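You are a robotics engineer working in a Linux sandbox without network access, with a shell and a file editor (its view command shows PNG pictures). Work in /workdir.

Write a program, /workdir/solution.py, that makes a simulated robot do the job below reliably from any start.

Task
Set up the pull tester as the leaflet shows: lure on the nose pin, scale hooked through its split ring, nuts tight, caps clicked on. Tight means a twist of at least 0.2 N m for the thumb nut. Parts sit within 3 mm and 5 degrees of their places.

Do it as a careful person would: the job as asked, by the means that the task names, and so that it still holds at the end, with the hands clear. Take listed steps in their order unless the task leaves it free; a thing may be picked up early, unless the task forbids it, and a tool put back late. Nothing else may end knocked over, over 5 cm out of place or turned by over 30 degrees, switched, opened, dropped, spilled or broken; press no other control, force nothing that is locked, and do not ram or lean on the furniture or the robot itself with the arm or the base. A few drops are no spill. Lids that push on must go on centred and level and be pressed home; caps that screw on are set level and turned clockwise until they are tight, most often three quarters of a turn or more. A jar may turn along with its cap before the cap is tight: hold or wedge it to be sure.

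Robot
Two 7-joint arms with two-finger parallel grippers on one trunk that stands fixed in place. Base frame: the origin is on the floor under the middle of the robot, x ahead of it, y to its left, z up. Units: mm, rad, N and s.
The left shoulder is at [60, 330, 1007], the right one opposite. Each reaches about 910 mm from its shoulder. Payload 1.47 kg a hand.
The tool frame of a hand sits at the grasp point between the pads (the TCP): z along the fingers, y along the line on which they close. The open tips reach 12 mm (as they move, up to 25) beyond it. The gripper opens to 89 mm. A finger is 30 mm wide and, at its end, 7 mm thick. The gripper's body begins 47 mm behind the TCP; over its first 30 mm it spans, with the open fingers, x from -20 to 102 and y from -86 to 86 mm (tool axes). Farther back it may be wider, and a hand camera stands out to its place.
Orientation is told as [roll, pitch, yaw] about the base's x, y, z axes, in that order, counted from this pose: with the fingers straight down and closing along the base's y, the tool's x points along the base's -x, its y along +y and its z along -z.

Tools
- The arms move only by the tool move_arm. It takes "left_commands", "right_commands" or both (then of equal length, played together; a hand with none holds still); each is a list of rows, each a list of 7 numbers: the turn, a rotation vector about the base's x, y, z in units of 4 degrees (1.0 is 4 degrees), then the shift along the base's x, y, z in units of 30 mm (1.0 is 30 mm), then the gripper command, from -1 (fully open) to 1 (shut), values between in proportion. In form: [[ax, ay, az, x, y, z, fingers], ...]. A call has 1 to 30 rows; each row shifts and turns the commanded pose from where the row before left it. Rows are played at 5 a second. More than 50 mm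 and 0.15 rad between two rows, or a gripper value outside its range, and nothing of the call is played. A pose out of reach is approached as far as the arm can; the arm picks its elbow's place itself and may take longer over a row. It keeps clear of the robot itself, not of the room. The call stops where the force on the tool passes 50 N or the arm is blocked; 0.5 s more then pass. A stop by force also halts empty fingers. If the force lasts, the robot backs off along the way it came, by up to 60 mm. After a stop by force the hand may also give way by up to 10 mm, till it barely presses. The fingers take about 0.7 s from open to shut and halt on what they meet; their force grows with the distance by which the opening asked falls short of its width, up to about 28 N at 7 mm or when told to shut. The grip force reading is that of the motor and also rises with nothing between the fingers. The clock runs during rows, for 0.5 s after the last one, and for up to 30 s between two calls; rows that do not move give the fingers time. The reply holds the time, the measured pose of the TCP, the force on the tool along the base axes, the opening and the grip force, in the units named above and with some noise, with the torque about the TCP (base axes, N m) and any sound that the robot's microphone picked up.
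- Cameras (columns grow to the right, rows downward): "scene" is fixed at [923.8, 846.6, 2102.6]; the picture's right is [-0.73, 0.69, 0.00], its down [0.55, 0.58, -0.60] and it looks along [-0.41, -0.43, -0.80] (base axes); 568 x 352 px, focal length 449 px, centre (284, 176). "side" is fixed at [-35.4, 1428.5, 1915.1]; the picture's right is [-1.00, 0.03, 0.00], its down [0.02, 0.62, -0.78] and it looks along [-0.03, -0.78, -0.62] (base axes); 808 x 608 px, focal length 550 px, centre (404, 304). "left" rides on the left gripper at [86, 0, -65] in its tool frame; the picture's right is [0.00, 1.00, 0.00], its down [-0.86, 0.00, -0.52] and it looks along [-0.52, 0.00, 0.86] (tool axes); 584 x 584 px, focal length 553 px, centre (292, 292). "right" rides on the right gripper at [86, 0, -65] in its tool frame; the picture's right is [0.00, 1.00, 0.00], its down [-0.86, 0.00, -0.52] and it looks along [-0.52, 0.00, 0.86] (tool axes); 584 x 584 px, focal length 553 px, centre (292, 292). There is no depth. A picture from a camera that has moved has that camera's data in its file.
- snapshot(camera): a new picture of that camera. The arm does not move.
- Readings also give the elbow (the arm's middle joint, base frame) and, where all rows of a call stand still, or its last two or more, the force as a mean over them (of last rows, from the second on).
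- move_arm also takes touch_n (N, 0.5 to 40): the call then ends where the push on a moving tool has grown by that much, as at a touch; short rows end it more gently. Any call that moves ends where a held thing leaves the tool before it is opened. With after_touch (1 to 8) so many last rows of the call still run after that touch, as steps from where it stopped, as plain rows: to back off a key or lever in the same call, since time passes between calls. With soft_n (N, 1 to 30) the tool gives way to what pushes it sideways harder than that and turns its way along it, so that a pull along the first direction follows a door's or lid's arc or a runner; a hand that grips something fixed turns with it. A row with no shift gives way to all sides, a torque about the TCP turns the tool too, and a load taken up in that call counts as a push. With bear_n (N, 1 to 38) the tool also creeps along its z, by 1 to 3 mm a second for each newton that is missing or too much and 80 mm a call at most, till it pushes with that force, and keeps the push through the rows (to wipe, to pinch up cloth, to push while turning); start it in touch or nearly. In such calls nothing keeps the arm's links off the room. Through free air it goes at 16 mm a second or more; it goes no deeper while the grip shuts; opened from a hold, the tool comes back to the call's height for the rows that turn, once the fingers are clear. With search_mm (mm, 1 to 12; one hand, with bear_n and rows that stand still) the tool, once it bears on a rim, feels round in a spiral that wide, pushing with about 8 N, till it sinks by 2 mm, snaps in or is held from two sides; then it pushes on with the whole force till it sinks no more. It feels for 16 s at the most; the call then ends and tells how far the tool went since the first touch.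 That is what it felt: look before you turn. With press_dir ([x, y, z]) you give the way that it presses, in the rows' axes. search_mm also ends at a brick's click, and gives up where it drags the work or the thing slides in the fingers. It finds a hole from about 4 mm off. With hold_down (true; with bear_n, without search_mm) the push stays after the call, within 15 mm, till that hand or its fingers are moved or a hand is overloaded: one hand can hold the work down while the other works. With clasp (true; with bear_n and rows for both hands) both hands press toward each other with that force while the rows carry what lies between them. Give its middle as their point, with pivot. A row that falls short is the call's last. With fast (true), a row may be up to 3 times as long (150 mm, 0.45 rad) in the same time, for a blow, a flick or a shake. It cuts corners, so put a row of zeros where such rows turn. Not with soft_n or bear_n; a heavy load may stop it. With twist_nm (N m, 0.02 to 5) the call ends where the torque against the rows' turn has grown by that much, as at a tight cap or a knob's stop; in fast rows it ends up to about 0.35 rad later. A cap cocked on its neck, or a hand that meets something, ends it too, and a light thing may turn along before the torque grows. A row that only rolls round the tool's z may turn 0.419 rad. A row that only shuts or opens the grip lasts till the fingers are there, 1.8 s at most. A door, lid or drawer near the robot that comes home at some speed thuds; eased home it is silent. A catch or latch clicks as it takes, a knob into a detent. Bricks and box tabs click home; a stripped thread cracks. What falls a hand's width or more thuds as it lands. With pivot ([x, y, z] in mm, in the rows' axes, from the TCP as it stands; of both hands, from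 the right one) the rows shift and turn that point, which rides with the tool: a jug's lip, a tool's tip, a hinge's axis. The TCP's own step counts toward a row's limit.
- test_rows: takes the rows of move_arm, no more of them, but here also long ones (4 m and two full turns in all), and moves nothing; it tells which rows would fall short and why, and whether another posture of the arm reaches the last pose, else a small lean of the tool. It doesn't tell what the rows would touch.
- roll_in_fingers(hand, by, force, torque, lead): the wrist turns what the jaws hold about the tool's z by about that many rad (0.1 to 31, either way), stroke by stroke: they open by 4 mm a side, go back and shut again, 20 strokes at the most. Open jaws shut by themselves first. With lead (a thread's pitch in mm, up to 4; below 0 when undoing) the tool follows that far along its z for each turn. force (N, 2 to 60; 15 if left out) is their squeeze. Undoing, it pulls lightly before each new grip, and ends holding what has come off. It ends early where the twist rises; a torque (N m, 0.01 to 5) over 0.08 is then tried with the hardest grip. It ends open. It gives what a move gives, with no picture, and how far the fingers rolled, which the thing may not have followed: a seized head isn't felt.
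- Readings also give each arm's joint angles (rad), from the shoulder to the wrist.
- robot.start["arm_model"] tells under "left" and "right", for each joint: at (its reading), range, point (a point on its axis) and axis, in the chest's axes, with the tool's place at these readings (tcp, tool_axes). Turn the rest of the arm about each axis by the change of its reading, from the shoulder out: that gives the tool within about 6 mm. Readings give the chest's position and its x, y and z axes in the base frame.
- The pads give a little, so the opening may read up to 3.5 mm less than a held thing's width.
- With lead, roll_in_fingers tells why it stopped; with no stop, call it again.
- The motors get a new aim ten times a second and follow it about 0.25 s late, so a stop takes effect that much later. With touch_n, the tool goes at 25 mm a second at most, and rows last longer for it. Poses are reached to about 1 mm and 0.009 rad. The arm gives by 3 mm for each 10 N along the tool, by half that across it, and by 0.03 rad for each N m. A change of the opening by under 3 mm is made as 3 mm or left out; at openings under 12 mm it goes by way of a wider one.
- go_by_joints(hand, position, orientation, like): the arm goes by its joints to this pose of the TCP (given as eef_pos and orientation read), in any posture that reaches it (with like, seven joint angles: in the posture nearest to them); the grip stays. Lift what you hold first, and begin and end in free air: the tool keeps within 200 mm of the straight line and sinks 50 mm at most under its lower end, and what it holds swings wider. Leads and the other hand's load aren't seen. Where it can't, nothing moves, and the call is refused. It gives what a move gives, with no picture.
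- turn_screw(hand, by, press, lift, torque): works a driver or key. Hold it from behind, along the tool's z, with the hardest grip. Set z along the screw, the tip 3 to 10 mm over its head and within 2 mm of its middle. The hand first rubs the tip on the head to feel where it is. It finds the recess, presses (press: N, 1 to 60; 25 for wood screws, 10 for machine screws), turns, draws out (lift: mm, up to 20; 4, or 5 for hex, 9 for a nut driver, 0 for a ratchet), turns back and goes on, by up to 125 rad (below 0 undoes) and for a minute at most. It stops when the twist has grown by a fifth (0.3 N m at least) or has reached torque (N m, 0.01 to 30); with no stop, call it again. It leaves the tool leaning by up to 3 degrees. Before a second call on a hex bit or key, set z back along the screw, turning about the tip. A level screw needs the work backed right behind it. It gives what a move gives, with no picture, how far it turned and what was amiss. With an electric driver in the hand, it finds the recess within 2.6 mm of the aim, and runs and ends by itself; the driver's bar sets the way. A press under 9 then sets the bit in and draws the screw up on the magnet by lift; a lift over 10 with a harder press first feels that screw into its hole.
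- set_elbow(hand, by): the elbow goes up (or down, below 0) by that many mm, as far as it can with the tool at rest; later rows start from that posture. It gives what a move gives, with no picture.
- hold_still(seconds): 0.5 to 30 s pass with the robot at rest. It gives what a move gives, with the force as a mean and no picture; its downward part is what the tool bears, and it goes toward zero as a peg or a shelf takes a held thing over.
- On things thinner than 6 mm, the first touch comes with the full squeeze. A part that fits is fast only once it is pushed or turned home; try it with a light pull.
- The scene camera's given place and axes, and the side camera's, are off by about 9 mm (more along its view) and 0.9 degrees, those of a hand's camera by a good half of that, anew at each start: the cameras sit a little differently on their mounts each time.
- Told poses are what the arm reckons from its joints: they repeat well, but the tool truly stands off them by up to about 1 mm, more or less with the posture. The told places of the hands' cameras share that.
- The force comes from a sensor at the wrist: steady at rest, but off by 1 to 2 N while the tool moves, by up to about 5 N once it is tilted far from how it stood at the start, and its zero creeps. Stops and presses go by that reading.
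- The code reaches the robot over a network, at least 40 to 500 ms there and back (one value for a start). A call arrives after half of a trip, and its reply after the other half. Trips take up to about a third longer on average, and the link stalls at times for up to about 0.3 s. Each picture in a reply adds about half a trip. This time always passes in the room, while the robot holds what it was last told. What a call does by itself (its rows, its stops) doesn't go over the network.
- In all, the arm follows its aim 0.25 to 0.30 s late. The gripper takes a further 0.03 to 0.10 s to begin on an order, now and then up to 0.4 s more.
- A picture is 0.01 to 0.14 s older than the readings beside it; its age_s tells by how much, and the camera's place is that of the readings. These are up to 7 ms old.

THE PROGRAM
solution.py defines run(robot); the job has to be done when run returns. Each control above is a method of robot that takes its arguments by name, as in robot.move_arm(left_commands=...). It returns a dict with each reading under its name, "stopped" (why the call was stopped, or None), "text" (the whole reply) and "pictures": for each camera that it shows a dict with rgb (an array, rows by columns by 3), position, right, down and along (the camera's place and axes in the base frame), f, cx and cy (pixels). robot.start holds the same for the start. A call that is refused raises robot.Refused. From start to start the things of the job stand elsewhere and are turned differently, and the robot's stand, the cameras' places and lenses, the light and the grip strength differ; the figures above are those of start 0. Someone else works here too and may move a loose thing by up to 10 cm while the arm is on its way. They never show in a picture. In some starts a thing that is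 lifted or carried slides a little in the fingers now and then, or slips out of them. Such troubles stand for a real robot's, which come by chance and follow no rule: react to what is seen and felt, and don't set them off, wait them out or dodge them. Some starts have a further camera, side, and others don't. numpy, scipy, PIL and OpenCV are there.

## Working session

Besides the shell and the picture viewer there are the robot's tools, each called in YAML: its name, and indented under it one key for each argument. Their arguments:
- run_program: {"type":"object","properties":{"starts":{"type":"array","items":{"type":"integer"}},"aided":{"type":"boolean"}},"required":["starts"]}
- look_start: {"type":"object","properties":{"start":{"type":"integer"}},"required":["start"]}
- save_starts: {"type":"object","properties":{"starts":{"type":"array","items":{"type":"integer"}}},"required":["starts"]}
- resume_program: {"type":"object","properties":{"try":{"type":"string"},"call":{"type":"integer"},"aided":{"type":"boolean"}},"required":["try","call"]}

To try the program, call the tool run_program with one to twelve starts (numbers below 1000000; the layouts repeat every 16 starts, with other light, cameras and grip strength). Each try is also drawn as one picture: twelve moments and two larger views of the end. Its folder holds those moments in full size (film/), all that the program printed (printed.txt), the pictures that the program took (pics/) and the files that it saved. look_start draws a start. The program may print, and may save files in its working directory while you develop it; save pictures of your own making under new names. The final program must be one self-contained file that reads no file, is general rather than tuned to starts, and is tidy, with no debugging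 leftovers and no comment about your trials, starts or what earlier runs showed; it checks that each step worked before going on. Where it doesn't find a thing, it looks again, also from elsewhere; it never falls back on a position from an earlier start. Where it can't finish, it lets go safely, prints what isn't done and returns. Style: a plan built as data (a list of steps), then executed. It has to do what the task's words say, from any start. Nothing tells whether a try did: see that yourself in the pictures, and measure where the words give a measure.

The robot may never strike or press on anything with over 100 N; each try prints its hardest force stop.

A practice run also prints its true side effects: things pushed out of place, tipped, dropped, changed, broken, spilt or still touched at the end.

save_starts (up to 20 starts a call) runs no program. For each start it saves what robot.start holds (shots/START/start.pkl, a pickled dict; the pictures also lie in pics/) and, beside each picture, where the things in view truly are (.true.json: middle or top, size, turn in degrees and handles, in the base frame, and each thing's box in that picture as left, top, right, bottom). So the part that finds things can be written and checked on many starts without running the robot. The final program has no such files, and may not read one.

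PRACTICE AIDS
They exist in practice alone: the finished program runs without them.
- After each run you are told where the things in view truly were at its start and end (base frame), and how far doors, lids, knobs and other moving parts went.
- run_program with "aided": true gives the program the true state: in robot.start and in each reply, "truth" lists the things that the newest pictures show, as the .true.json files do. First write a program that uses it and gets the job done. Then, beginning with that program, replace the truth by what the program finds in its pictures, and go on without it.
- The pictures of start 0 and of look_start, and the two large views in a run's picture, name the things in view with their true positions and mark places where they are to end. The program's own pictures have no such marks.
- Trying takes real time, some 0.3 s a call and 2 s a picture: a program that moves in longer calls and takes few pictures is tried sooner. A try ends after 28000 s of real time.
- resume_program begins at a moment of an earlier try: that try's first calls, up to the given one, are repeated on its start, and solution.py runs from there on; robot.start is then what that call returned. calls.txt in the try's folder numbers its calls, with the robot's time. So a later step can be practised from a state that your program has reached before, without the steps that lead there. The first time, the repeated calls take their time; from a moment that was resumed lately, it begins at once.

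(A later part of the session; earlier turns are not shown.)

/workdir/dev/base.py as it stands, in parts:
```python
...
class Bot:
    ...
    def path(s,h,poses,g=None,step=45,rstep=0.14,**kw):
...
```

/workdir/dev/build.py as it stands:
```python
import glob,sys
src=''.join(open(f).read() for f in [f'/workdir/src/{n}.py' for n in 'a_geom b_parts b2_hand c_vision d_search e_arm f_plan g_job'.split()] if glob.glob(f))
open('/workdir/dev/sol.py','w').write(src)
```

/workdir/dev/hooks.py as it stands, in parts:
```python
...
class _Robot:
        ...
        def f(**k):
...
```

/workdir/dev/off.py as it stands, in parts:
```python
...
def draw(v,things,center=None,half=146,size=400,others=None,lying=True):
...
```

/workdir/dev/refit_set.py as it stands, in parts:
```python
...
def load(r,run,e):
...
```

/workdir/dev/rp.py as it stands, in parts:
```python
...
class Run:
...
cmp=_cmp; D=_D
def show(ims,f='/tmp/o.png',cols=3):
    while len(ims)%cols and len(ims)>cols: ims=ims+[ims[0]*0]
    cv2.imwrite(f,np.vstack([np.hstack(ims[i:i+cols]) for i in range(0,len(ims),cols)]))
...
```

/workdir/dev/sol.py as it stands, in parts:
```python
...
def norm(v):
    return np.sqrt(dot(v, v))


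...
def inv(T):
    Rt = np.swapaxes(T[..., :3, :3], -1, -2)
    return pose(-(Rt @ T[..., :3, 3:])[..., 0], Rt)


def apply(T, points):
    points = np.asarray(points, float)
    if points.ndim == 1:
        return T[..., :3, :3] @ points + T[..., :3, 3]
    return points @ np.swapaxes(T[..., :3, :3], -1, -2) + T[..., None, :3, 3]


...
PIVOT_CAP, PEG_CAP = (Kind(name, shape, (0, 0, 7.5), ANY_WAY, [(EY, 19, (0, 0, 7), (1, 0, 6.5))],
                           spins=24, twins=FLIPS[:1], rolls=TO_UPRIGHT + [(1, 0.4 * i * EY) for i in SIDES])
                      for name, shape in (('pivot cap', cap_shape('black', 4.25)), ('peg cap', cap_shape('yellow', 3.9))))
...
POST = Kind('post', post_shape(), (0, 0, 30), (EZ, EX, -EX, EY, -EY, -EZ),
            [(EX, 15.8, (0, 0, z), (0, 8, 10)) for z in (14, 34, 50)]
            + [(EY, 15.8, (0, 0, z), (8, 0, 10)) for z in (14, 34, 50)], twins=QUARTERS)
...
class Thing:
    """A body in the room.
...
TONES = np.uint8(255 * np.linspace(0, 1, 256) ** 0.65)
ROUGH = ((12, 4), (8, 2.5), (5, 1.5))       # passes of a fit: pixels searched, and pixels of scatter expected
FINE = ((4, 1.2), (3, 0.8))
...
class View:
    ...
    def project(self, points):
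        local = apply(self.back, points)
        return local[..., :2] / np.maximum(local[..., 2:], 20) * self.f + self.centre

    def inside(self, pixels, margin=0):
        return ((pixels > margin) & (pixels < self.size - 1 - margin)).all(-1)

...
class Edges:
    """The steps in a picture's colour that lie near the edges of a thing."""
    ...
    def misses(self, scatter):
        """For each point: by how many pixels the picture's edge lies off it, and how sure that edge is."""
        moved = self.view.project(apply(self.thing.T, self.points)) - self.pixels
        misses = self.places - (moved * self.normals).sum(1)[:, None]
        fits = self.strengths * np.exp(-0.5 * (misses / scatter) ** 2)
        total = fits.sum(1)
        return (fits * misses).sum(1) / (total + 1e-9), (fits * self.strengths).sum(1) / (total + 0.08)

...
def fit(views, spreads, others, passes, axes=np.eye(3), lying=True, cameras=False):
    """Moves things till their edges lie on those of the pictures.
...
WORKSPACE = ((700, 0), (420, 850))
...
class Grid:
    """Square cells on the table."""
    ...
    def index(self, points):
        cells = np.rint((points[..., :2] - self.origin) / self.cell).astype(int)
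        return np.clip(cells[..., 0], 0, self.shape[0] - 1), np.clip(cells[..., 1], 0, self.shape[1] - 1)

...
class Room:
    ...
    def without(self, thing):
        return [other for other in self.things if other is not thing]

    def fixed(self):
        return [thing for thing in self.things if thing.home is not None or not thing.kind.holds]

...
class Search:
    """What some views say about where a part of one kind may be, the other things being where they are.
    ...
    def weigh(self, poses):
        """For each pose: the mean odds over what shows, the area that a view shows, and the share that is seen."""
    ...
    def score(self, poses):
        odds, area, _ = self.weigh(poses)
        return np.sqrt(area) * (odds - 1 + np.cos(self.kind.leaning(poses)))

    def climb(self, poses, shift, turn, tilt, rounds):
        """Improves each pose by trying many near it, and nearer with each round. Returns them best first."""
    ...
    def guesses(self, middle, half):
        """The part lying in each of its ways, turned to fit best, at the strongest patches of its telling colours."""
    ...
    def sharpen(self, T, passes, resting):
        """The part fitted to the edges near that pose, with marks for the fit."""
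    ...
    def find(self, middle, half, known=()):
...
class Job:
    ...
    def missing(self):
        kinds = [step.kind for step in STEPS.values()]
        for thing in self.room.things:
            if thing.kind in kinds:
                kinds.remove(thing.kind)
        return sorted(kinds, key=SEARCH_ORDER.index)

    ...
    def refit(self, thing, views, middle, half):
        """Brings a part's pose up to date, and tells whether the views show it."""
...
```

```bash
cd /workdir; ls runs/014_start46 runs/014_start46/pics | head -40; cat dev/x dev/refit_set.py dev/t9.py; python3 dev/build.py; ./dev/x 200 <<'EOF'
r=Run('014_start46',60)
e,j,V,_=r.load('gather',54)
ims=[]
for v in V:
    p=v.project(np.array([477.,-126,749]))
    if v.inside(p): print(v.n,p); ims.append(cv2.resize(TONES[v.rgb][...,::-1],(500,500)))
    if v.inside(p): cv2.circle(ims[-1],tuple((p*500/584).astype(int)),22,(0,255,0),1)
ims.append(cv2.resize(np.uint8(j.room.bare[::-1,::-1]*255)[...,None].repeat(3,2),(500,500),interpolation=0))
print(j.room.bare[j.room.grid.index(np.array([477.,-126,0]))])
show(ims)
EOF
```

```text
runs/014_start46:
calls.txt
events.pkl
film
film.png
mycalls.txt
mylog.txt
pics
printed.txt
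solution.py

runs/014_start46/pics:
000_left.json
000_left.png
000_right.json
000_right.png
000_scene.json
000_scene.png
000_side.json
000_side.png
006_left.json
006_left.png
010_left.json
010_left.png
014_left.json
014_left.png
018_left.json
018_left.png
024_right.json
024_right.png
028_right.json
028_right.png
031_right.json
031_right.png
035_right.json
035_right.png
039_right.json
039_right.png
043_right.json
043_right.png
#!/bin/bash
# x [timeout] < script
cd /workdir/dev; f=$(mktemp /tmp/xXXXX.py); (echo "import sys; sys.path.insert(0,'/workdir/dev')"; echo "from rp import *"; cat) > $f; timeout ${1:-500} python3 $f; rm $f
from rp import *
import multiprocessing as mp
def load(r,run,e):
    j=r.job(e); f='/tmp/cal_%s.pkl'%run
    if os.path.exists(f) and run.startswith('013'):
        lens,table=pickle.load(open(f,'rb'))
        for a,l in zip(j.arms,lens): a.lens=l
        dz=table-j.room.table
        for t in j.room.things: t.T[2,3]+=dz
        j.room.table=table
    V=[r.view(n) for n in e['views']]
    D.truth=list({(t['name'],tuple(t['centre'])):t for v in V for t in v.truth}.values())
    return j,V
def one(run,kinds=None,verbose=False):
    r=Run(run); out=[]; last=None
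    for e in r.E:
        if e['what']!='refit': continue
        first=e['state']['n']!=last; last=e['state']['n']
        if kinds and e['state']['things'][e['thing']][0] not in kinds: continue
        j,V=load(r,run,e); t=j.room.things[e['thing']]; m,h=e['args']
        there=[x for x in D.truth if NAMES.get(x['name']) is t.kind and np.abs(x['centre']-m)[:2].max()<h[0]]
        ok=j.refit(t,V,m,h); s=cmp(t) if ok else 'LOST '+t.kind.name+' '+str(m.round())
        bad=('BAD' in s) or (not ok and there)
        out.append((run,last,first,t.kind.name,bool(bad),s))
    return out
def main(runs,kinds=None,all=False):
    with mp.Pool(2) as p: R=sum(p.starmap(one,[(r,kinds) for r in runs],1),[])
    for run,n,first,k,bad,s in R:
        if bad or all: print(run[:3],run[9:],n,'*' if first else ' ',s)
    print(len(R),'cases',sum(x[4] for x in R if x[2]),'bad of the first',sum(x[4] for x in R if not x[2]),'bad of the others')
R13=['013_start%d'%i for i in (8,14,5,12,0,11)]
from rp import *
def survey(r,verbose=True):
    class R: Refused=KeyError; start={'chest position':np.array([0,0,1006.9])}
    j=r.j=Job(R); n0=[e for e in r.E if e['what']=='gather'][0]['state']['n']
    A=[r.view(n) for n in sorted(r.V) if n<=n0]; views,close=A[:-8],A[-8:]
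    found=find_board(views); board,bed=Thing(BOARD,found),Thing(BED,found@pose(BED_ON_BOARD))
    calibrate(views,[board,bed],ROUGH[:2],1)
    for arm in j.arms: arm.lens.grey=board_grey([v for v in views if v.lens is arm.lens],board,bed)
    j.room=Room(board,bed); j.room.add_leaflet(views)
    for k in range(1):
        t=time.time(); calibrate(A,[board,bed],ROUGH+FINE,6)
        if verbose: print('  bed',bed.T[:3,3],np.degrees(rotvec(bed.T[:3,:3])[2]).round(2),np.array([np.divide(*support([v],bed,[bed])) for v in close]),[np.r_[a.lens.mount[:3],a.lens.mount[3:]*1e3,a.lens.shift].round(1) for a in j.arms],'%.1fs'%(time.time()-t))
    j.room.level()
    for v in views: v.colours=None
    j.room.chart_table(views); D.truth=list({(t['name'],tuple(t['centre'])):t for v in A for t in v.truth}.values())
    return j,views,close
if __name__=='__main__':
  for run in sys.argv[1:]:
    print(run); survey(Run(run,62))
25 [161.54 479.98]
28 [352.4  578.39]
True
```

View /tmp/o.png

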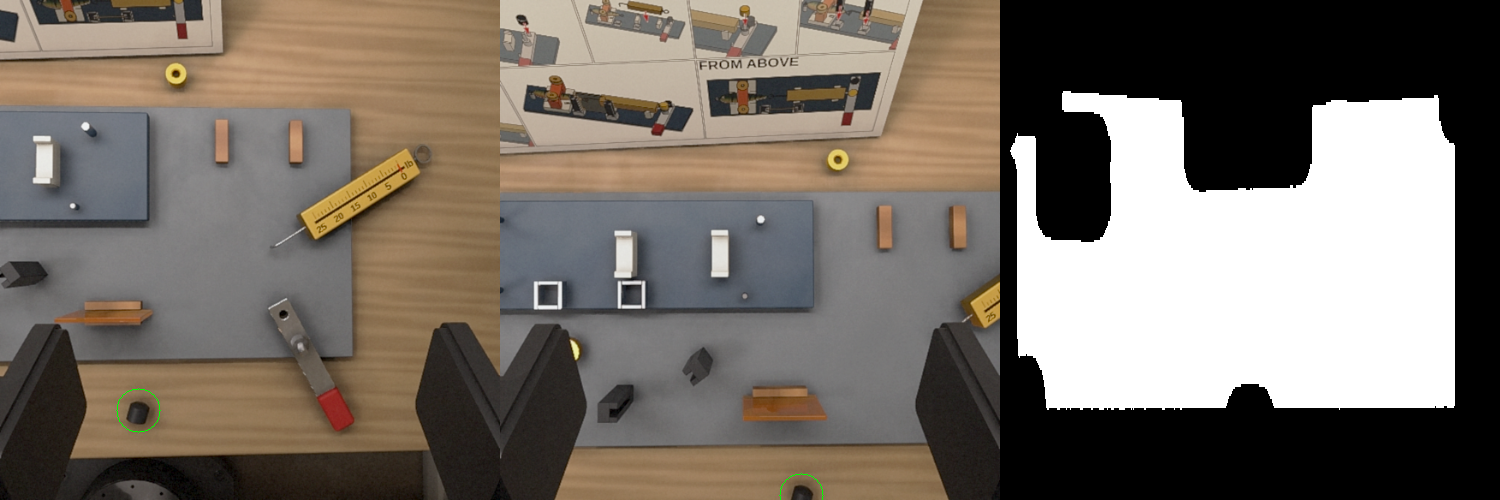

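```bash
cd /workdir; ./dev/x 200 <<'EOF'
r=Run('014_start46',60)
e,j,V,_=r.load('gather',54)
for k in j.missing()[:-1]:
    t=Search(k,V,j.room,j.room.things).find(*WORKSPACE); j.room.things.append(t)
s=Search(PIVOT_CAP,V,j.room,j.room.things)
P=s.guesses(*WORKSPACE)
print(np.c_[P[:,:3,3],s.score(P),np.array(s.weigh(P)).T])
P=s.climb(s.climb(P,6,.2,.2,3)[:4],3,.12,.15,8)
print(np.c_[P[:,:3,3],s.score(P),np.array(s.weigh(P)).T])
for T in P:
    t=s.sharpen(T,ROUGH[1:]+FINE,True); print(t.middle,t.odds,t.borne,t.merit)
ims=[]
for v in V:
    if v.n in (25,28,9,13):
        ims.append(np.uint8((s.pictures[v][...,1]+2)*63)[...,None].repeat(3,2))
print(s.names)
grid=Grid(*WORKSPACE,4.0)
pictures=[np.dstack([np.maximum(p[...,1],0),p[...,-1]]) for p in s.pictures.values()]
chart=grid.chart(s.pictures,pictures,j.room.table+20)[0][...,0]
ims=[cv2.resize(i,(400,400)) for i in ims]
c=cv2.resize(np.uint8(chart*127)[::-1,::-1,None].repeat(3,2),(400*len(ims),800),interpolation=0)
cv2.imwrite('/tmp/o.png',np.vstack([np.hstack(ims),c]))
EOF
```

```text
[[ 552.   -114.12  750.5    25.94    1.46  316.17    0.9 ]
 [ 544.9  -115.84  758.72   25.34    1.5   285.06    0.91]
 [ 552.09 -113.92  766.5    24.03    1.35  315.49    0.89]
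 [ 659.33   97.94  772.72   16.64    1.01  272.04    0.88]
 [ 652.08   98.09  764.49   15.54    0.9   299.3     0.9 ]
 [ 480.06 -118.67  748.72   13.63    0.79  301.28    1.  ]
 [ 651.88   26.    764.5    13.39    0.75  322.12    0.92]
 [ 646.86   31.22  772.72   12.6     0.74  287.22    0.93]]
[[ 473.82 -118.78  749.09   27.83    1.59  305.48    1.  ]
 [ 551.84 -117.47  752.34   27.12    1.51  333.11    0.91]
 [ 543.59 -113.07  758.93   25.91    1.5   296.87    0.95]
 [ 552.92 -113.66  766.79   25.8     1.45  335.2     0.89]]
[ 475.43 -125.87  749.46] 1.4347186869816047 0.5184363240537251 18.073996853739057
[ 556.48 -116.39  763.94] 1.2352979598445455 0.1399801125833233 -1.3661901967393744
[ 554.55 -114.22  762.66] 1.4064039101343826 0.19207709584311988 -3.7711228794114278
[ 554.03 -115.34  767.93] 1.212566848983755 0.11911346537422597 -9.256551193177849
['any' 'black']
```

View /tmp/o.png

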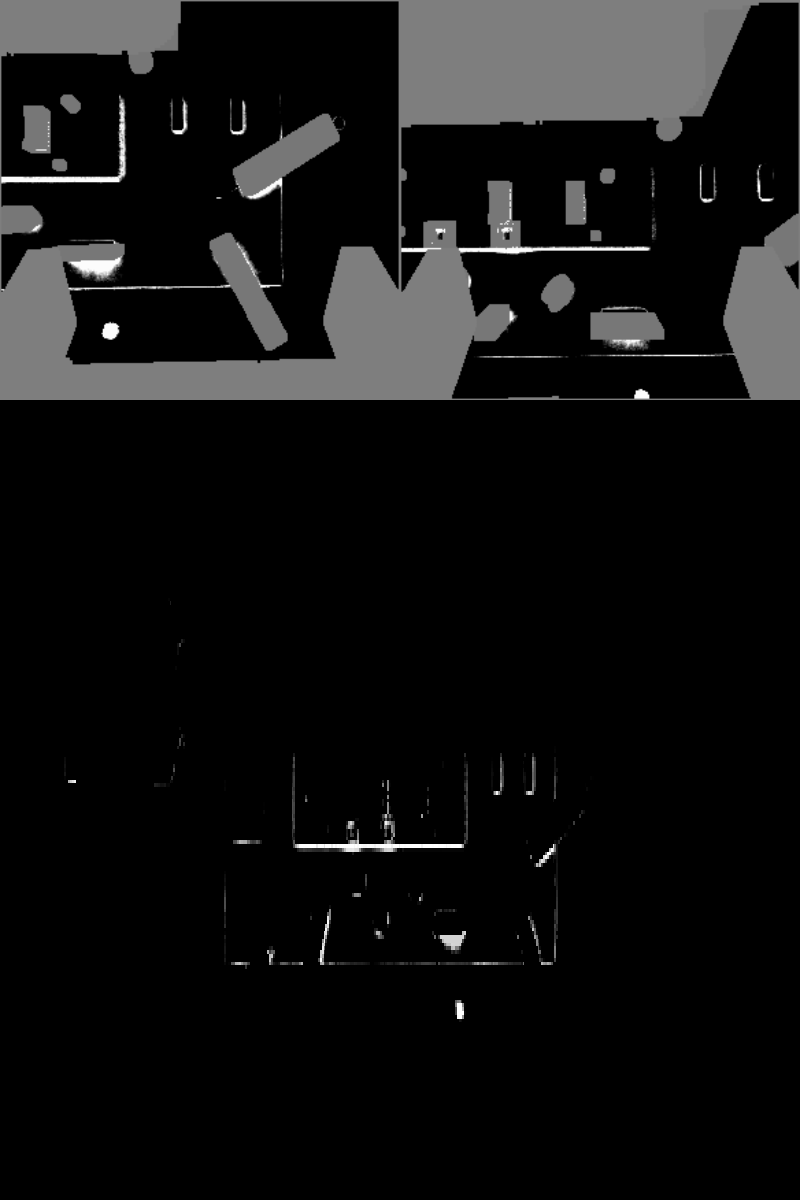

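```bash
cd /workdir; ./dev/x 200 <<'EOF'
ims=[]
for run,n in (('014_start36',537),('014_start36',677),('014_start46',911)):
    r=Run(run,n+2)
    e,j,V,t=r.load('refit',n)
    s=Search(POST,V,j.room,j.room.without(t))
    T=t.T
    for tw in [np.eye(4)]+POST.twins:
        a=s.sharpen(T@tw,ROUGH[1:]+FINE,True); b=s.sharpen(T@tw,ROUGH[1:]+FINE,False)
        print(run,n,'%.1f %.2f %.2f | %.1f %.2f %.2f'%(a.merit,a.odds,a.borne,b.merit,b.odds,b.borne),cmp(a))
    a=s.sharpen(T,ROUGH[1:]+FINE,True)
    for v in V:
        ims+= [draw(v,[],a.middle,100,380),draw(v,[a],a.middle,100,380,others=j.room.without(t))]
show(ims,cols=4)
EOF
```

```text
014_start36 537 50.7 1.89 0.53 | 47.3 1.86 0.55 post at [669.8 153.  794.4] tilt 0.1 /0 err [-0.2  1.   0.4] dyaw -1
014_start36 537 43.7 1.86 0.49 | 57.0 1.88 0.58 post at [669.9 153.  794.4] tilt 0.0 /0 err [-0.1  1.   0.4] dyaw 90 BAD
014_start36 537 27.3 1.71 0.38 | 30.9 1.73 0.43 post at [669.9 153.  794.4] tilt 0.0 /0 err [-0.1  1.   0.4] dyaw 179 BAD
014_start36 537 43.5 1.83 0.50 | 46.1 1.85 0.55 post at [669.8 153.  794.4] tilt 0.0 /0 err [-0.2  1.   0.4] dyaw -91 BAD
014_start36 537 28.5 1.69 0.43 | 32.6 1.67 0.49 post at [669.8 153.  794.4] tilt 180.0 /0 err [-0.2  1.   0.4] dyaw 180 BAD
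014_start36 537 41.6 1.84 0.54 | 43.8 1.81 0.60 post at [669.9 153.  794.4] tilt 180.0 /0 err [-0.1  1.   0.4] dyaw -91 BAD
014_start36 537 39.4 1.66 0.51 | 39.7 1.69 0.54 post at [669.8 153.  794.4] tilt 179.9 /0 err [-0.2  1.   0.4] dyaw -1 BAD
014_start36 537 41.9 1.89 0.54 | 56.7 1.89 0.63 post at [669.9 153.  794.4] tilt 180.0 /0 err [-0.1  1.   0.4] dyaw 90 BAD
014_start36 677 50.0 1.80 0.54 | 45.2 1.78 0.54 post at [670.2  77.9 794.3] tilt 0.0 /0 err [ 0.2 -0.1  0.3] dyaw -1
014_start36 677 55.4 1.80 0.55 | 51.2 1.85 0.55 post at [670.2  77.8 794.4] tilt 0.0 /0 err [ 0.2 -0.2  0.4] dyaw 89 BAD
014_start36 677 33.1 1.75 0.42 | 30.5 1.79 0.43 post at [670.2  77.9 794.4] tilt 0.0 /0 err [ 0.2 -0.1  0.4] dyaw 179 BAD
014_start36 677 46.0 1.75 0.53 | 42.4 1.77 0.53 post at [670.2  77.9 794.3] tilt 0.0 /0 err [ 0.2 -0.1  0.3] dyaw -91 BAD
014_start36 677 33.4 1.63 0.47 | 29.1 1.59 0.47 post at [670.2  77.9 794.4] tilt 180.0 /0 err [ 0.2 -0.1  0.4] dyaw 179 BAD
014_start36 677 45.0 1.78 0.58 | 41.3 1.76 0.59 post at [670.2  77.9 794.3] tilt 180.0 /0 err [ 0.2 -0.1  0.3] dyaw -91 BAD
014_start36 677 40.5 1.57 0.53 | 35.7 1.55 0.52 post at [670.2  77.9 794.3] tilt 180.0 /0 err [ 0.2 -0.1  0.3] dyaw -1 BAD
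014_start36 677 53.5 1.79 0.58 | 49.4 1.79 0.58 post at [670.2  77.9 794.3] tilt 179.9 /0 err [ 0.2 -0.1  0.3] dyaw 89 BAD
014_start46 911 40.6 1.67 0.48 | 35.9 1.61 0.49 post at [668.6 103.3 794.2] tilt 0.0 /0 err [-0.4  0.3  0.2] dyaw 0
014_start46 911 38.4 1.70 0.47 | 45.2 1.74 0.54 post at [668.6 103.4 794.3] tilt 0.0 /0 err [-0.4  0.4  0.3] dyaw 90 BAD
014_start46 911 21.1 1.58 0.36 | 23.2 1.63 0.40 post at [668.6 103.2 794.4] tilt 0.0 /0 err [-0.4  0.2  0.4] dyaw -180 BAD
014_start46 911 35.8 1.58 0.46 | 38.3 1.61 0.51 post at [668.6 103.4 794.3] tilt 0.0 /0 err [-0.4  0.4  0.3] dyaw -90 BAD
014_start46 911 22.0 1.57 0.40 | 24.5 1.60 0.44 post at [668.6 103.3 794.3] tilt 180.0 /0 err [-0.4  0.3  0.3] dyaw -180 BAD
014_start46 911 35.0 1.61 0.51 | 37.6 1.68 0.57 post at [668.6 103.3 794.2] tilt 180.0 /0 err [-0.4  0.3  0.2] dyaw -90 BAD
014_start46 911 31.2 1.52 0.46 | 27.3 1.55 0.47 post at [668.6 103.8 794.8] tilt 180.0 /0 err [-0.4  0.8  0.8] dyaw 0 BAD
014_start46 911 36.1 1.70 0.51 | 43.9 1.70 0.59 post at [668.6 103.3 794.2] tilt 180.0 /0 err [-0.4  0.3  0.2] dyaw 90 BAD
```

View /tmp/o.png

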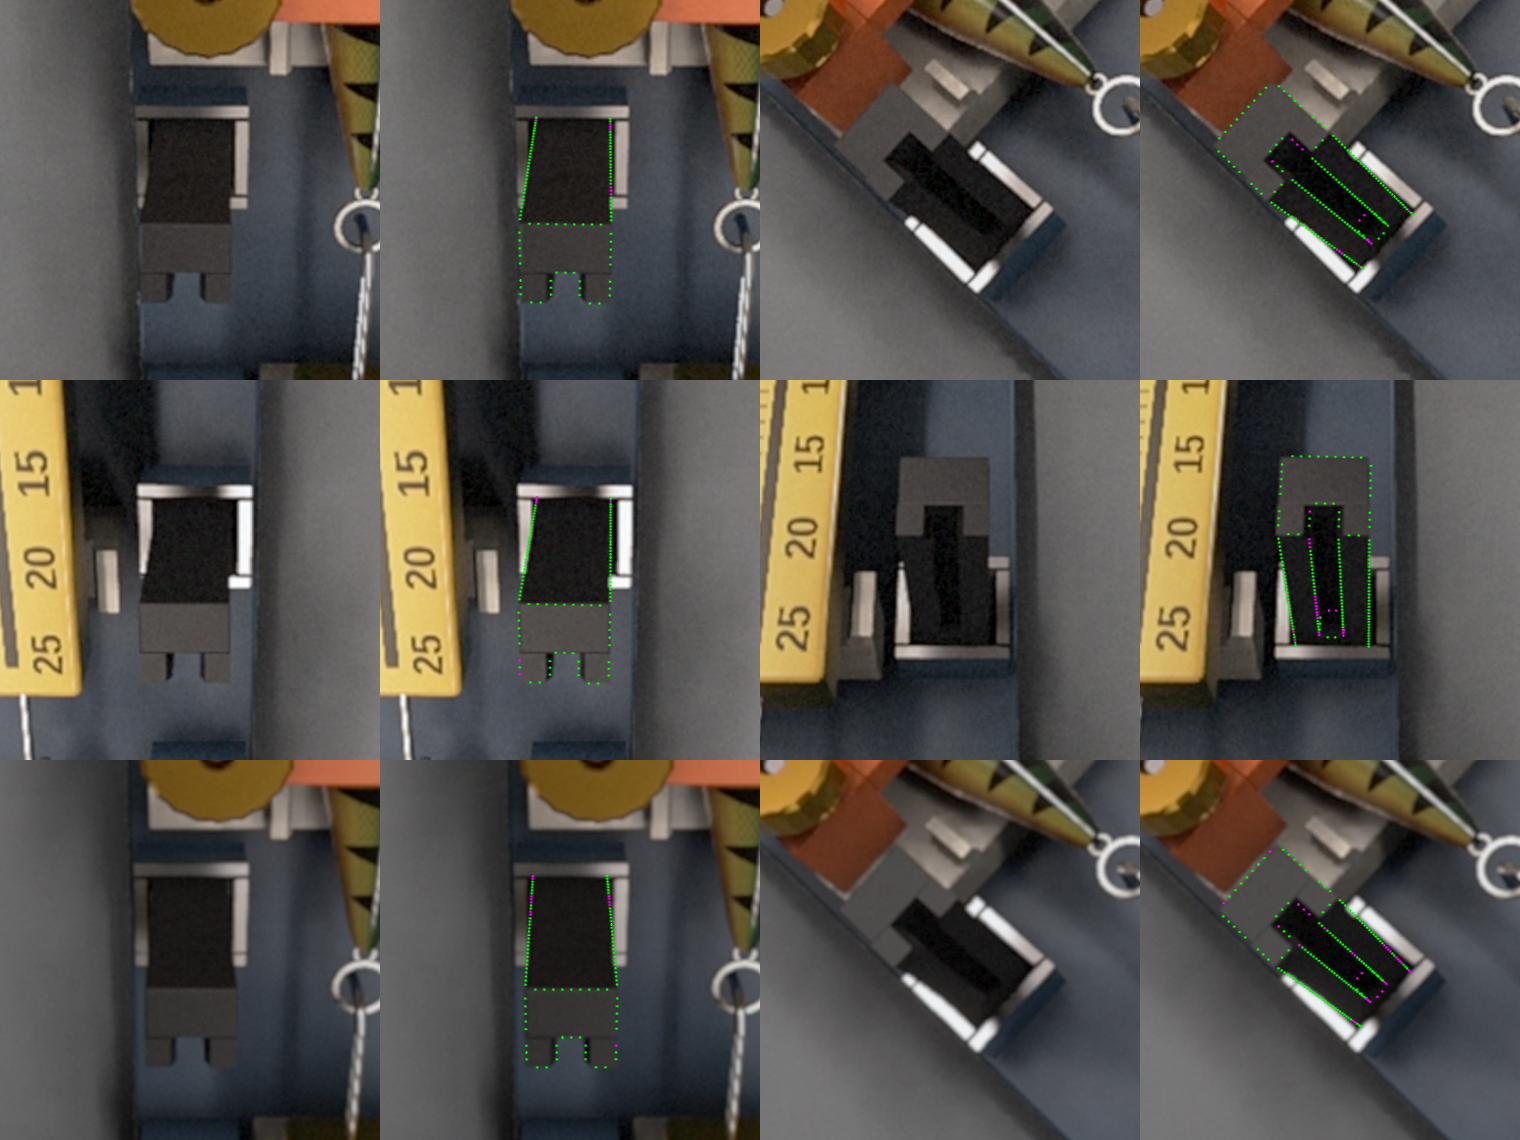

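```bash
cd /workdir; cat > dev/tw_set.py <<'EOF'
from refit_set import *
RUNS=[os.path.basename(p) for p in sorted(glob.glob('/workdir/runs/01[34]_*'))]
def truth_of(t):
    h=t.shape.hull; c=apply(t.T,(h.max(0)+h.min(0))/2); L=[x for x in D.truth if NAMES.get(x['name']) is t.kind]
    return min(L,key=lambda x:norm(c-x['centre'])) if L else None, c
def one(run):
    r=Run(run); out=[]
    for i,e in enumerate(r.E):
        if e['what']!='refit' or e['state']['things'][e['thing']][0]!='post': continue
        j,V=load(r,run,e); t=j.room.things[e['thing']]
        if not j.refit(t,V,*e['args']): continue
        x,c=truth_of(t)
        if x is None or norm(c-x['centre'])>3: continue
        O=j.room.without(t); H=[]
        for tw in [np.eye(4)]+POST.twins:
            a=Thing(POST,t.T@tw); E=[Edges(v,a,O,3,lying=False) for v in V]
            H.append(dict(T=a.T,ok='BAD' not in cmp(a),E=[(q.points,q.weights,q.misses(.7)[1],q.misses(1.0)[1],q.places,q.strengths) for q in E]))
        out.append(dict(run=run,n=e['state']['n'],i=i,H=H,tilt=x['tilt'],yaw=x['yaw'],z=c[2]))
    return out
if __name__=='__main__':
    with mp.Pool(2) as p: R=sum(p.map(one,RUNS,1),[])
    pickle.dump(R,open('/tmp/tw.pkl','wb')); print(len(R))
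EOF
cd dev; time timeout 550 python3 tw_set.py
```

```text
107
real	1m51.470s
user	3m10.449s
sys	0m3.933s
```

```bash
cd /workdir; ./dev/x 200 <<'EOF'
R=pickle.load(open('/tmp/tw.pkl','rb'))
U=[c for c in R if c['tilt']<10 and sum(h['ok'] for h in c['H'])==1]
print(len(U),[(c['run'][4:],c['n'],c['tilt']) for c in R if c not in U] if 0 else '')
def ev(f,name):
    M=[]
    for c in U:
        s=np.array([sum(f(*q) for q in h['E'])/len(h['E']) for h in c['H']]); k=[h['ok'] for h in c['H']].index(True)
        M.append(s[k]-np.delete(s,k).max())
    M=np.array(M); print(name,'wrong',(M<0).sum(),'low',np.sort(M)[:8].round(1),'median %.1f'%np.median(M)); return M
ev(lambda p,w,s,s1,pl,st:w@(s-.33),'now')
for c in (.1,.15,.2,.25): ev(lambda p,w,s,s1,pl,st:w@(s-c),'lin %.2f'%c)
for cap in (.15,.25,.35):
  for c in (.3,.4,.5,.6):
    ev(lambda p,w,s,s1,pl,st:w@(np.minimum(s1/cap,1)-c),'cap %.2f %.2f'%(cap,c))
for tw in (2,4,8):
  for c in (.2,.33):
    ev(lambda p,w,s,s1,pl,st:(w*np.where((p[:,2]>59.9)|(p[:,2]<.1),tw,1))@(s1-c),'top %d %.2f'%(tw,c))
    ev(lambda p,w,s,s1,pl,st:(w*np.where((p[:,2]>59.9)|(p[:,2]<.1),tw,1))@(np.minimum(s1/.3,1)-c-.15),'top cap %d %.2f'%(tw,c))
EOF
```

```text
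73 
now wrong 13 low [-10.2  -9.4  -8.4  -7.8  -5.5  -5.   -4.9  -4.1] median 4.6
lin 0.10 wrong 13 low [-9.4 -8.6 -8.1 -7.4 -5.7 -5.4 -3.  -2.4] median 7.5
lin 0.15 wrong 11 low [-8.6 -8.5 -7.9 -7.3 -6.3 -4.  -3.6 -3.5] median 6.8
lin 0.20 wrong 11 low [-9.  -8.3 -7.7 -6.8 -6.6 -4.7 -3.9 -3.1] median 6.2
lin 0.25 wrong 11 low [-9.4 -8.7 -7.4 -6.9 -6.  -5.9 -4.3 -3.5] median 5.7
cap 0.15 0.30 wrong 7 low [-24.9 -19.1  -9.1  -8.9  -8.8  -5.   -4.4   2.1] median 10.3
cap 0.15 0.40 wrong 7 low [-19.7 -16.3  -7.2  -6.6  -5.9  -2.   -1.4   3.8] median 9.2
cap 0.15 0.50 wrong 5 low [-14.5 -13.5  -5.6  -5.4  -2.7   1.1   1.6   3.2] median 8.0
cap 0.15 0.60 wrong 4 low [-10.7  -9.4  -4.2  -3.9   0.5   2.3   2.5   2.8] median 6.9
cap 0.25 0.30 wrong 5 low [-19.1 -15.1  -9.   -8.9  -3.    0.3   2.3   3.5] median 10.4
cap 0.25 0.40 wrong 4 low [-16.3  -9.9  -7.3  -6.8   0.2   3.    3.6   3.7] median 9.4
cap 0.25 0.50 wrong 4 low [-13.5  -5.6  -5.6  -4.7   2.4   2.9   3.1   3.1] median 8.4
cap 0.25 0.60 wrong 3 low [-10.7  -4.4  -3.9   0.3   0.8   1.2   2.    2.3] median 7.1
cap 0.35 0.30 wrong 4 low [-18.8  -9.   -8.7  -8.1   0.5   3.4   3.6   3.8] median 10.7
cap 0.35 0.40 wrong 4 low [-16.   -7.3  -6.8  -3.8   2.4   3.    3.3   3.5] median 9.6
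cap 0.35 0.50 wrong 3 low [-13.2  -5.6  -5.6   0.5   1.2   1.6   2.2   2.5] median 8.5
cap 0.35 0.60 wrong 4 low [-10.4  -4.4  -3.9  -0.7   0.    1.3   1.6   1.8] median 7.1
top 2 0.20 wrong 6 low [-7.7 -3.8 -2.8 -2.7 -2.4 -1.8  0.9  1.3] median 10.4
top cap 2 0.20 wrong 4 low [-15.1  -3.   -2.4  -1.9   6.2   6.2   7.9   9. ] median 14.6
top 2 0.33 wrong 8 low [-4.9 -4.8 -4.5 -3.8 -3.2 -3.  -1.4 -0.7] median 7.4
top cap 2 0.33 wrong 3 low [-11.9  -1.7  -0.6   2.3   5.1   6.8   7.    7. ] median 12.1
top 4 0.20 wrong 1 low [-4.9  3.   4.1  4.2  4.3  6.4  7.3  7.7] median 15.5
top cap 4 0.20 wrong 1 low [-11.3   7.4   7.6   9.7  10.5  15.2  15.7  16.5] median 23.6
top 4 0.33 wrong 1 low [-2.2  0.1  0.3  1.8  1.9  2.6  3.4  3.5] median 11.6
top cap 4 0.33 wrong 1 low [-8.5  6.5  7.8 10.  12.1 12.5 13.2 13.4] median 19.5
top 8 0.20 wrong 1 low [-0.7 11.9 12.7 14.6 14.9 16.6 17.2 17.5] median 27.9
top cap 8 0.20 wrong 1 low [-4.1 16.8 23.6 27.7 27.8 28.3 30.9 31.1] median 42.4
top 8 0.33 wrong 1 low [-0.   4.3  5.9  7.3  8.9  9.9 10.6 10.6] median 19.8
top cap 8 0.33 wrong 1 low [-2.3 13.1 19.5 22.7 22.9 23.5 23.5 24.1] median 35.2
```

```bash
cd /workdir; ./dev/x 200 <<'EOF'
from refit_set import load
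R=pickle.load(open('/tmp/tw.pkl','rb'))
f=lambda p,w,s,s1,pl,st:(w*np.where((p[:,2]>59.9)|(p[:,2]<.1),8,1))@(s-.27)
ims=[]
for c in R:
    s=np.array([sum(f(*q) for q in h['E'])/len(h['E']) for h in c['H']]); ok=[h['ok'] for h in c['H']]
    up=c['tilt']<10 and sum(ok)==1
    if up and s[ok.index(True)]-np.delete(s,ok.index(True)).max()>8: continue
    print(c['run'],c['n'],c['tilt'],c['yaw'],s.round(),np.flatnonzero(ok),[h['T'][2,:3].round() for h in c['H']][s.argmax()])
    if len(ims)<12 and (up or np.diff(np.sort(s))[-1]<8):
        r=Run(c['run'],c['n']+2); j,V=load(r,c['run'],r.E[c['i']]); a=Thing(POST,c['H'][s.argmax()]['T'])
        for v in V[:2]: ims+=[draw(v,[],a.middle,100,380),draw(v,[a],a.middle,100,380,others=j.room.fixed())]
show(ims,cols=4)
EOF
```

```text
013_start0 427 0 90.0 [133.  92.  80.  88. 106. 112. 126. 114.] [0] [-0.  0.  1.]
013_start12 511 0 -91.0 [160. 122. 118. 125. 145. 145. 157. 143.] [0] [-0.  0.  1.]
013_start12 517 90 37.0 [133. 130. 107.  87. 108.  86. 128. 125.] [0 1 2 3 4 5 6 7] [-1.  0.  0.]
013_start14 166 0 -90.0 [59. 45. 55. 56. 55. 56. 52. 40.] [] [ 0. -0.  1.]
013_start14 300 90 96.0 [134. 138. 123. 105. 129. 120. 136. 141.] [0 1 2 3 4 5 6 7] [0. 1. 0.]
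013_start14 341 90 172.0 [178. 189. 163. 140. 168. 153. 178. 188.] [0 1 2 3 4 5 6 7] [-0.  1.  0.]
013_start14 387 90 -179.0 [206. 190. 161. 189. 151. 171. 201. 184.] [0 1 2 3 4 5 6 7] [ 0.  1. -0.]
013_start14 438 90 -179.0 [200. 190. 159. 188. 146. 188. 204. 172.] [0 1 2 3 4 5 6 7] [0. 1. 0.]
013_start14 441 90 -179.0 [179. 182. 168. 146. 166. 136. 182. 188.] [0 1 2 3 4 5 6 7] [0. 1. 0.]
013_start14 448 90 -179.0 [183. 167. 148. 168. 142. 162. 179. 167.] [0 1 2 3 4 5 6 7] [-0.  1.  0.]
013_start14 472 90 -179.0 [143. 143. 131.  96. 127.  94. 136. 137.] [0 1 2 3 4 5 6 7] [-1. -0.  0.]
013_start14 549 90 96.0 [158. 151. 142. 126. 135. 118. 151. 150.] [0 1 2 3 4 5 6 7] [-1.  0. -0.]
013_start14 566 90 96.0 [164. 171. 154. 146. 154. 147. 160. 171.] [0 1 2 3 4 5 6 7] [-0.  1.  0.]
013_start5 477 90 46.0 [141. 162. 135. 137. 122. 131. 128. 127.] [0 1 2 3 4 5 6 7] [-0. -1. -0.]
013_start8 140 0 -90.0 [52. 53. 47. 33. 47. 36. 52. 53.] [1] [-0. -0. -1.]
013_start8 373 90 18.0 [137. 109. 113.  99. 105.  83. 102. 103.] [0 1 2 3 4 5 6 7] [ 0. -1.  0.]
013_start8 419 90 18.0 [195. 166. 181. 163. 179. 154. 159. 164.] [0 1 2 3 4 5 6 7] [-0. -1.  0.]
013_start8 425 90 18.0 [197. 173. 189. 171. 184. 160. 161. 163.] [0 1 2 3 4 5 6 7] [-0. -1.  0.]
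013_start8 428 90 18.0 [213. 183. 194. 184. 183. 168. 172. 171.] [0 1 2 3 4 5 6 7] [-0. -1.  0.]
013_start8 478 90 -144.0 [151. 135. 152. 161. 160. 171. 166. 146.] [0 1 2 3 4 5 6 7] [ 0.  1. -0.]
013_start8 486 90 -144.0 [177. 157. 142. 134. 149. 137. 165. 157.] [0 1 2 3 4 5 6 7] [-1. -0. -0.]
013_start8 510 90 60.0 [173. 177. 167. 147. 185. 157. 172. 178.] [0 1 2 3 4 5 6 7] [-1.  0.  0.]
013_start8 513 90 60.0 [202. 185. 172. 163. 175. 155. 181. 188.] [0 1 2 3 4 5 6 7] [-1. -0.  0.]
013_start8 548 90 18.0 [134. 105. 105. 101. 112. 101. 123. 106.] [0 1 2 3 4 5 6 7] [-0. -1.  0.]
013_start8 571 90 -137.0 [207. 149. 161. 155. 159. 146. 165. 152.] [0 1 2 3 4 5 6 7] [-0. -1. -0.]
013_start8 574 90 -137.0 [173. 124. 136. 138. 141. 136. 141. 134.] [0 1 2 3 4 5 6 7] [ 0. -1.  0.]
013_start8 580 90 -137.0 [149.  79. 107. 110. 121. 124. 123. 103.] [0 1 2 3 4 5 6 7] [-0. -1.  0.]
014_start13 81 90 152.0 [108. 104.  99.  59. 108.  69. 115. 108.] [0 1 2 3 4 5 6 7] [ 1.  0. -0.]
014_start13 87 90 152.0 [156. 147. 116. 139. 113. 129. 146. 132.] [0 1 2 3 4 5 6 7] [ 0.  1. -0.]
014_start13 106 90 -180.0 [153. 135. 110. 142. 122. 148. 157. 133.] [0 1 2 3 4 5 6 7] [0. 1. 0.]
014_start13 129 90 -179.0 [150. 152. 142. 113. 126. 109. 142. 144.] [0 1 2 3 4 5 6 7] [0. 1. 0.]
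014_start13 187 90 180.0 [157. 139. 116. 137. 123. 143. 159. 142.] [0 1 2 3 4 5 6 7] [-0.  1. -0.]
014_start13 215 180 -90.0 [119. 113. 108. 112.  80.  88.  91.  90.] [0 1 2 3] [-0. -0. -1.]
014_start13 239 90 35.0 [179. 139. 159. 153. 153. 154. 155. 137.] [0 1 2 3 4 5 6 7] [-0. -1.  0.]
014_start33 696 0 90.0 [139.  96.  82.  93. 108. 118. 133. 119.] [0] [-0.  0.  1.]
014_start36 537 0 -90.0 [ 78.  47.  69. 104.  84.  86.  98.  78.] [3] [0. 0. 1.]
014_start36 565 0 -180.0 [109.  80.  86.  82. 109. 102. 115. 102.] [0] [ 0.  0. -1.]
014_start36 619 0 180.0 [113.  81.  89.  80. 111. 101. 115. 100.] [0] [ 0.  0. -1.]
014_start36 702 90 27.0 [151. 119. 132. 116. 126. 112. 120. 114.] [0 1 2 3 4 5 6 7] [ 0. -1. -0.]
014_start36 751 90 27.0 [150. 114. 121. 113. 123. 113. 119. 108.] [0 1 2 3 4 5 6 7] [ 0. -1. -0.]
014_start36 800 90 27.0 [162. 131. 140. 131. 139. 125. 135. 126.] [0 1 2 3 4 5 6 7] [ 0. -1. -0.]
014_start36 954 0 0.0 [55. 39. 77. 43. 72. 63. 76. 62.] [2] [0. 0. 1.]
014_start46 911 0 -90.0 [63. 33. 54. 90. 72. 70. 82. 61.] [3] [ 0. -0.  1.]
```

View /tmp/o.png

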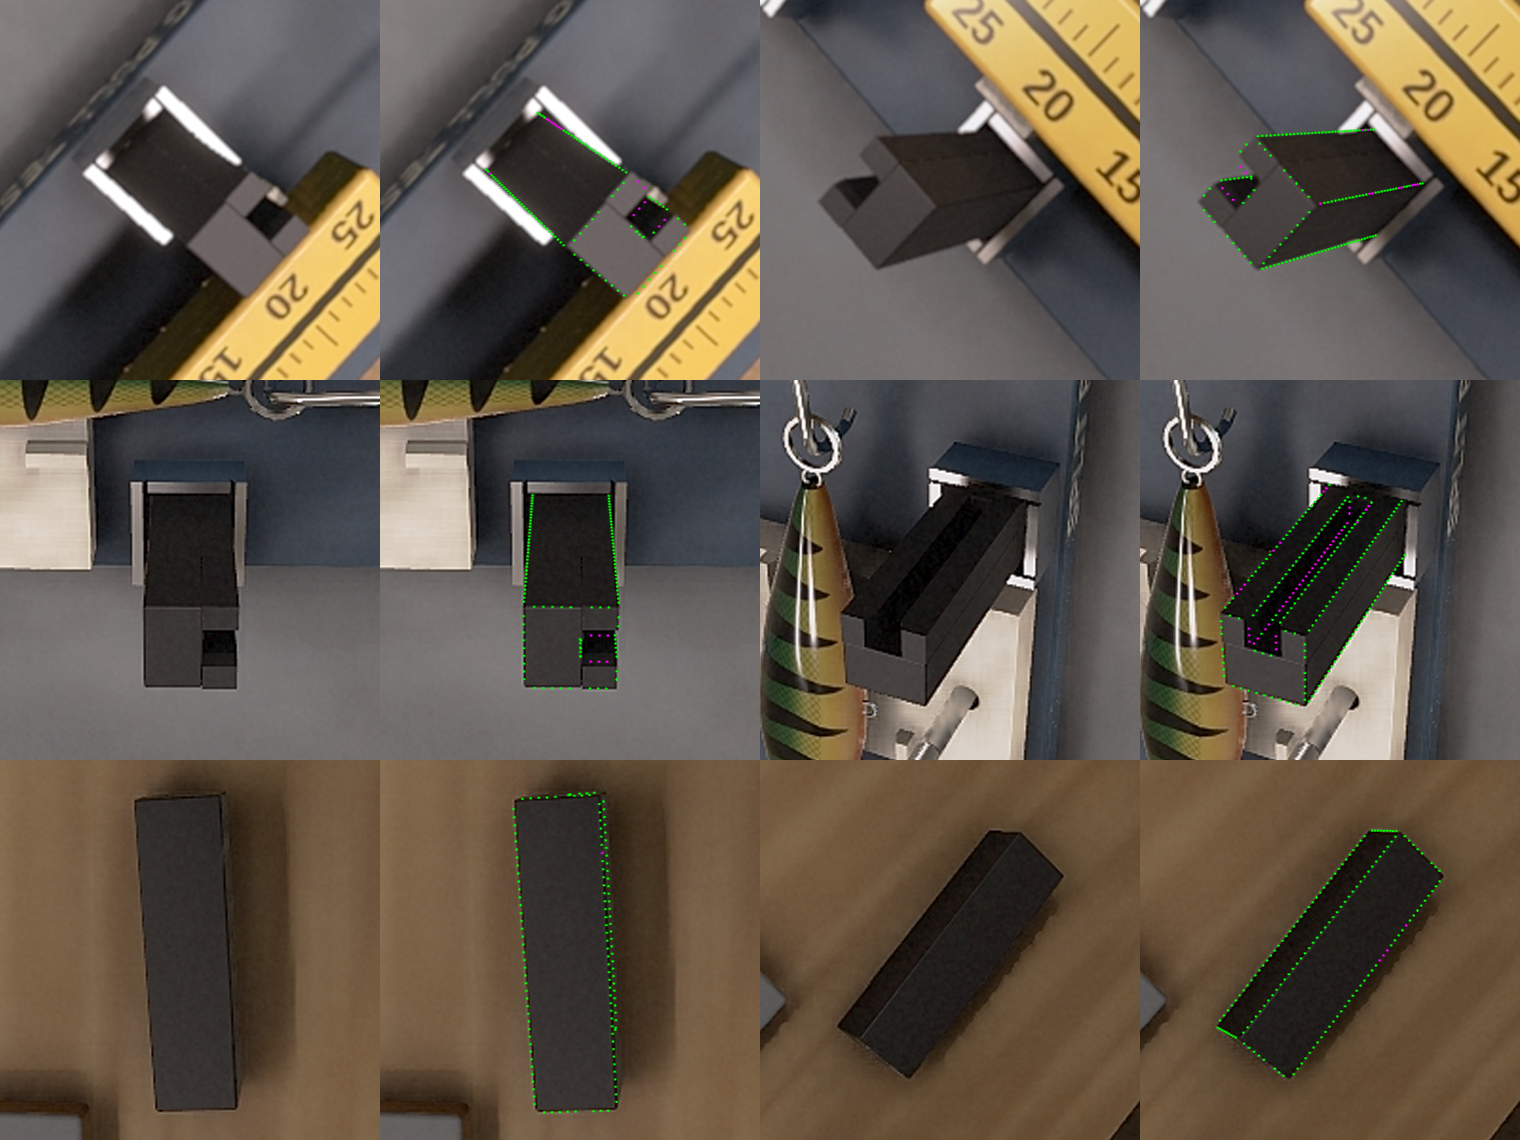

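```bash
cd /workdir; ./dev/x 400 <<'EOF'
from refit_set import load
R=pickle.load(open('/tmp/tw.pkl','rb'))
U=[c for c in R if c['tilt']<10 and sum(h['ok'] for h in c['H'])==1]
acc=[];side=[]
g=np.arange(-11,11,.05); X,Y=np.meshgrid(g,g)
runs={}
for c in U:
    if c['z']>785: continue
    r=runs.get(c['run']) or Run(c['run']); runs={c['run']:r}; j,V=load(r,c['run'],r.E[c['i']]); T=[h['T'] for h in c['H'] if h['ok']][0]
    t=Thing(POST,T); fit(V,{t:[1,1,1,.02,.02,.05]},j.room.fixed(),FINE); T=t.T
    for v in V:
        P=apply(T,np.dstack([X,Y,0*X+60]).reshape(-1,3)); im=cv2.remap(np.float32(TONES[v.rgb].mean(-1)),np.float32(v.project(P).reshape(len(g),-1,2)),None,cv2.INTER_LINEAR)
        ref=np.median(im[(abs(X)<5)&(Y>0)&(Y<6)]); acc.append(np.clip(np.abs(im/ref-1),0,.25))
        e=apply(inv(T),v.eye)
        if e[1]<-50:
            Xs,Zs=np.meshgrid(g,np.linspace(0,64,440)); P=apply(T,np.dstack([Xs,0*Xs-7.9,Zs]).reshape(-1,3)); im=cv2.remap(np.float32(TONES[v.rgb].mean(-1)),np.float32(v.project(P).reshape(440,-1,2)),None,cv2.INTER_LINEAR)
            side.append(im/np.median(im[(abs(Xs)<7)&(abs(Xs)>4.5)&(Zs>5)&(Zs<55)]))
m=np.mean(acc,0); s=np.median(side,0); print(len(acc),len(side))
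row=m[(g>-7)&(g<-3)].mean(0); print(np.c_[g,row*100][::8].round(1).tolist())
col=m[:,abs(g)<2].mean(1); print(np.c_[g,col*100][::8].round(1).tolist())
cv2.imwrite('/tmp/o.png',np.hstack([np.uint8(m*1000),np.uint8(np.clip((s[::-1]-.5)*255,0,255))]))
EOF
```

```text
66 21
[[-11.0, nan], [-10.6, nan], [-10.2, nan], [-9.8, nan], [-9.4, nan], [-9.0, nan], [-8.6, nan], [-8.2, nan], [-7.8, nan], [-7.4, nan], [-7.0, nan], [-6.6, nan], [-6.2, nan], [-5.8, nan], [-5.4, nan], [-5.0, nan], [-4.6, nan], [-4.2, nan], [-3.8, nan], [-3.4, nan], [-3.0, nan], [-2.6, nan], [-2.2, nan], [-1.8, nan], [-1.4, nan], [-1.0, nan], [-0.6, nan], [-0.2, nan], [0.2, nan], [0.6, nan], [1.0, nan], [1.4, nan], [1.8, nan], [2.2, nan], [2.6, nan], [3.0, nan], [3.4, nan], [3.8, nan], [4.2, nan], [4.6, nan], [5.0, nan], [5.4, nan], [5.8, nan], [6.2, nan], [6.6, nan], [7.0, nan], [7.4, nan], [7.8, nan], [8.2, nan], [8.6, nan], [9.0, nan], [9.4, nan], [9.8, nan], [10.2, nan], [10.6, nan]]
[[-11.0, nan], [-10.6, nan], [-10.2, nan], [-9.8, nan], [-9.4, nan], [-9.0, nan], [-8.6, nan], [-8.2, nan], [-7.8, nan], [-7.4, nan], [-7.0, nan], [-6.6, nan], [-6.2, nan], [-5.8, nan], [-5.4, nan], [-5.0, nan], [-4.6, nan], [-4.2, nan], [-3.8, nan], [-3.4, nan], [-3.0, nan], [-2.6, nan], [-2.2, nan], [-1.8, nan], [-1.4, nan], [-1.0, nan], [-0.6, nan], [-0.2, nan], [0.2, nan], [0.6, nan], [1.0, nan], [1.4, nan], [1.8, nan], [2.2, nan], [2.6, nan], [3.0, nan], [3.4, nan], [3.8, nan], [4.2, nan], [4.6, nan], [5.0, nan], [5.4, nan], [5.8, nan], [6.2, nan], [6.6, nan], [7.0, nan], [7.4, nan], [7.8, nan], [8.2, nan], [8.6, nan], [9.0, nan], [9.4, nan], [9.8, nan], [10.2, nan], [10.6, nan]]/tmp/x53rc.py:15: RuntimeWarning: divide by zero encountered in divide
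  ref=np.median(im[(abs(X)<5)&(Y>0)&(Y<6)]); acc.append(np.clip(np.abs(im/ref-1),0,.25))
/tmp/x53rc.py:15: RuntimeWarning: invalid value encountered in divide
  ref=np.median(im[(abs(X)<5)&(Y>0)&(Y<6)]); acc.append(np.clip(np.abs(im/ref-1),0,.25))
/tmp/x53rc.py:23: RuntimeWarning: invalid value encountered in cast
  cv2.imwrite('/tmp/o.png',np.hstack([np.uint8(m*1000),np.uint8(np.clip((s[::-1]-.5)*255,0,255))]))
```

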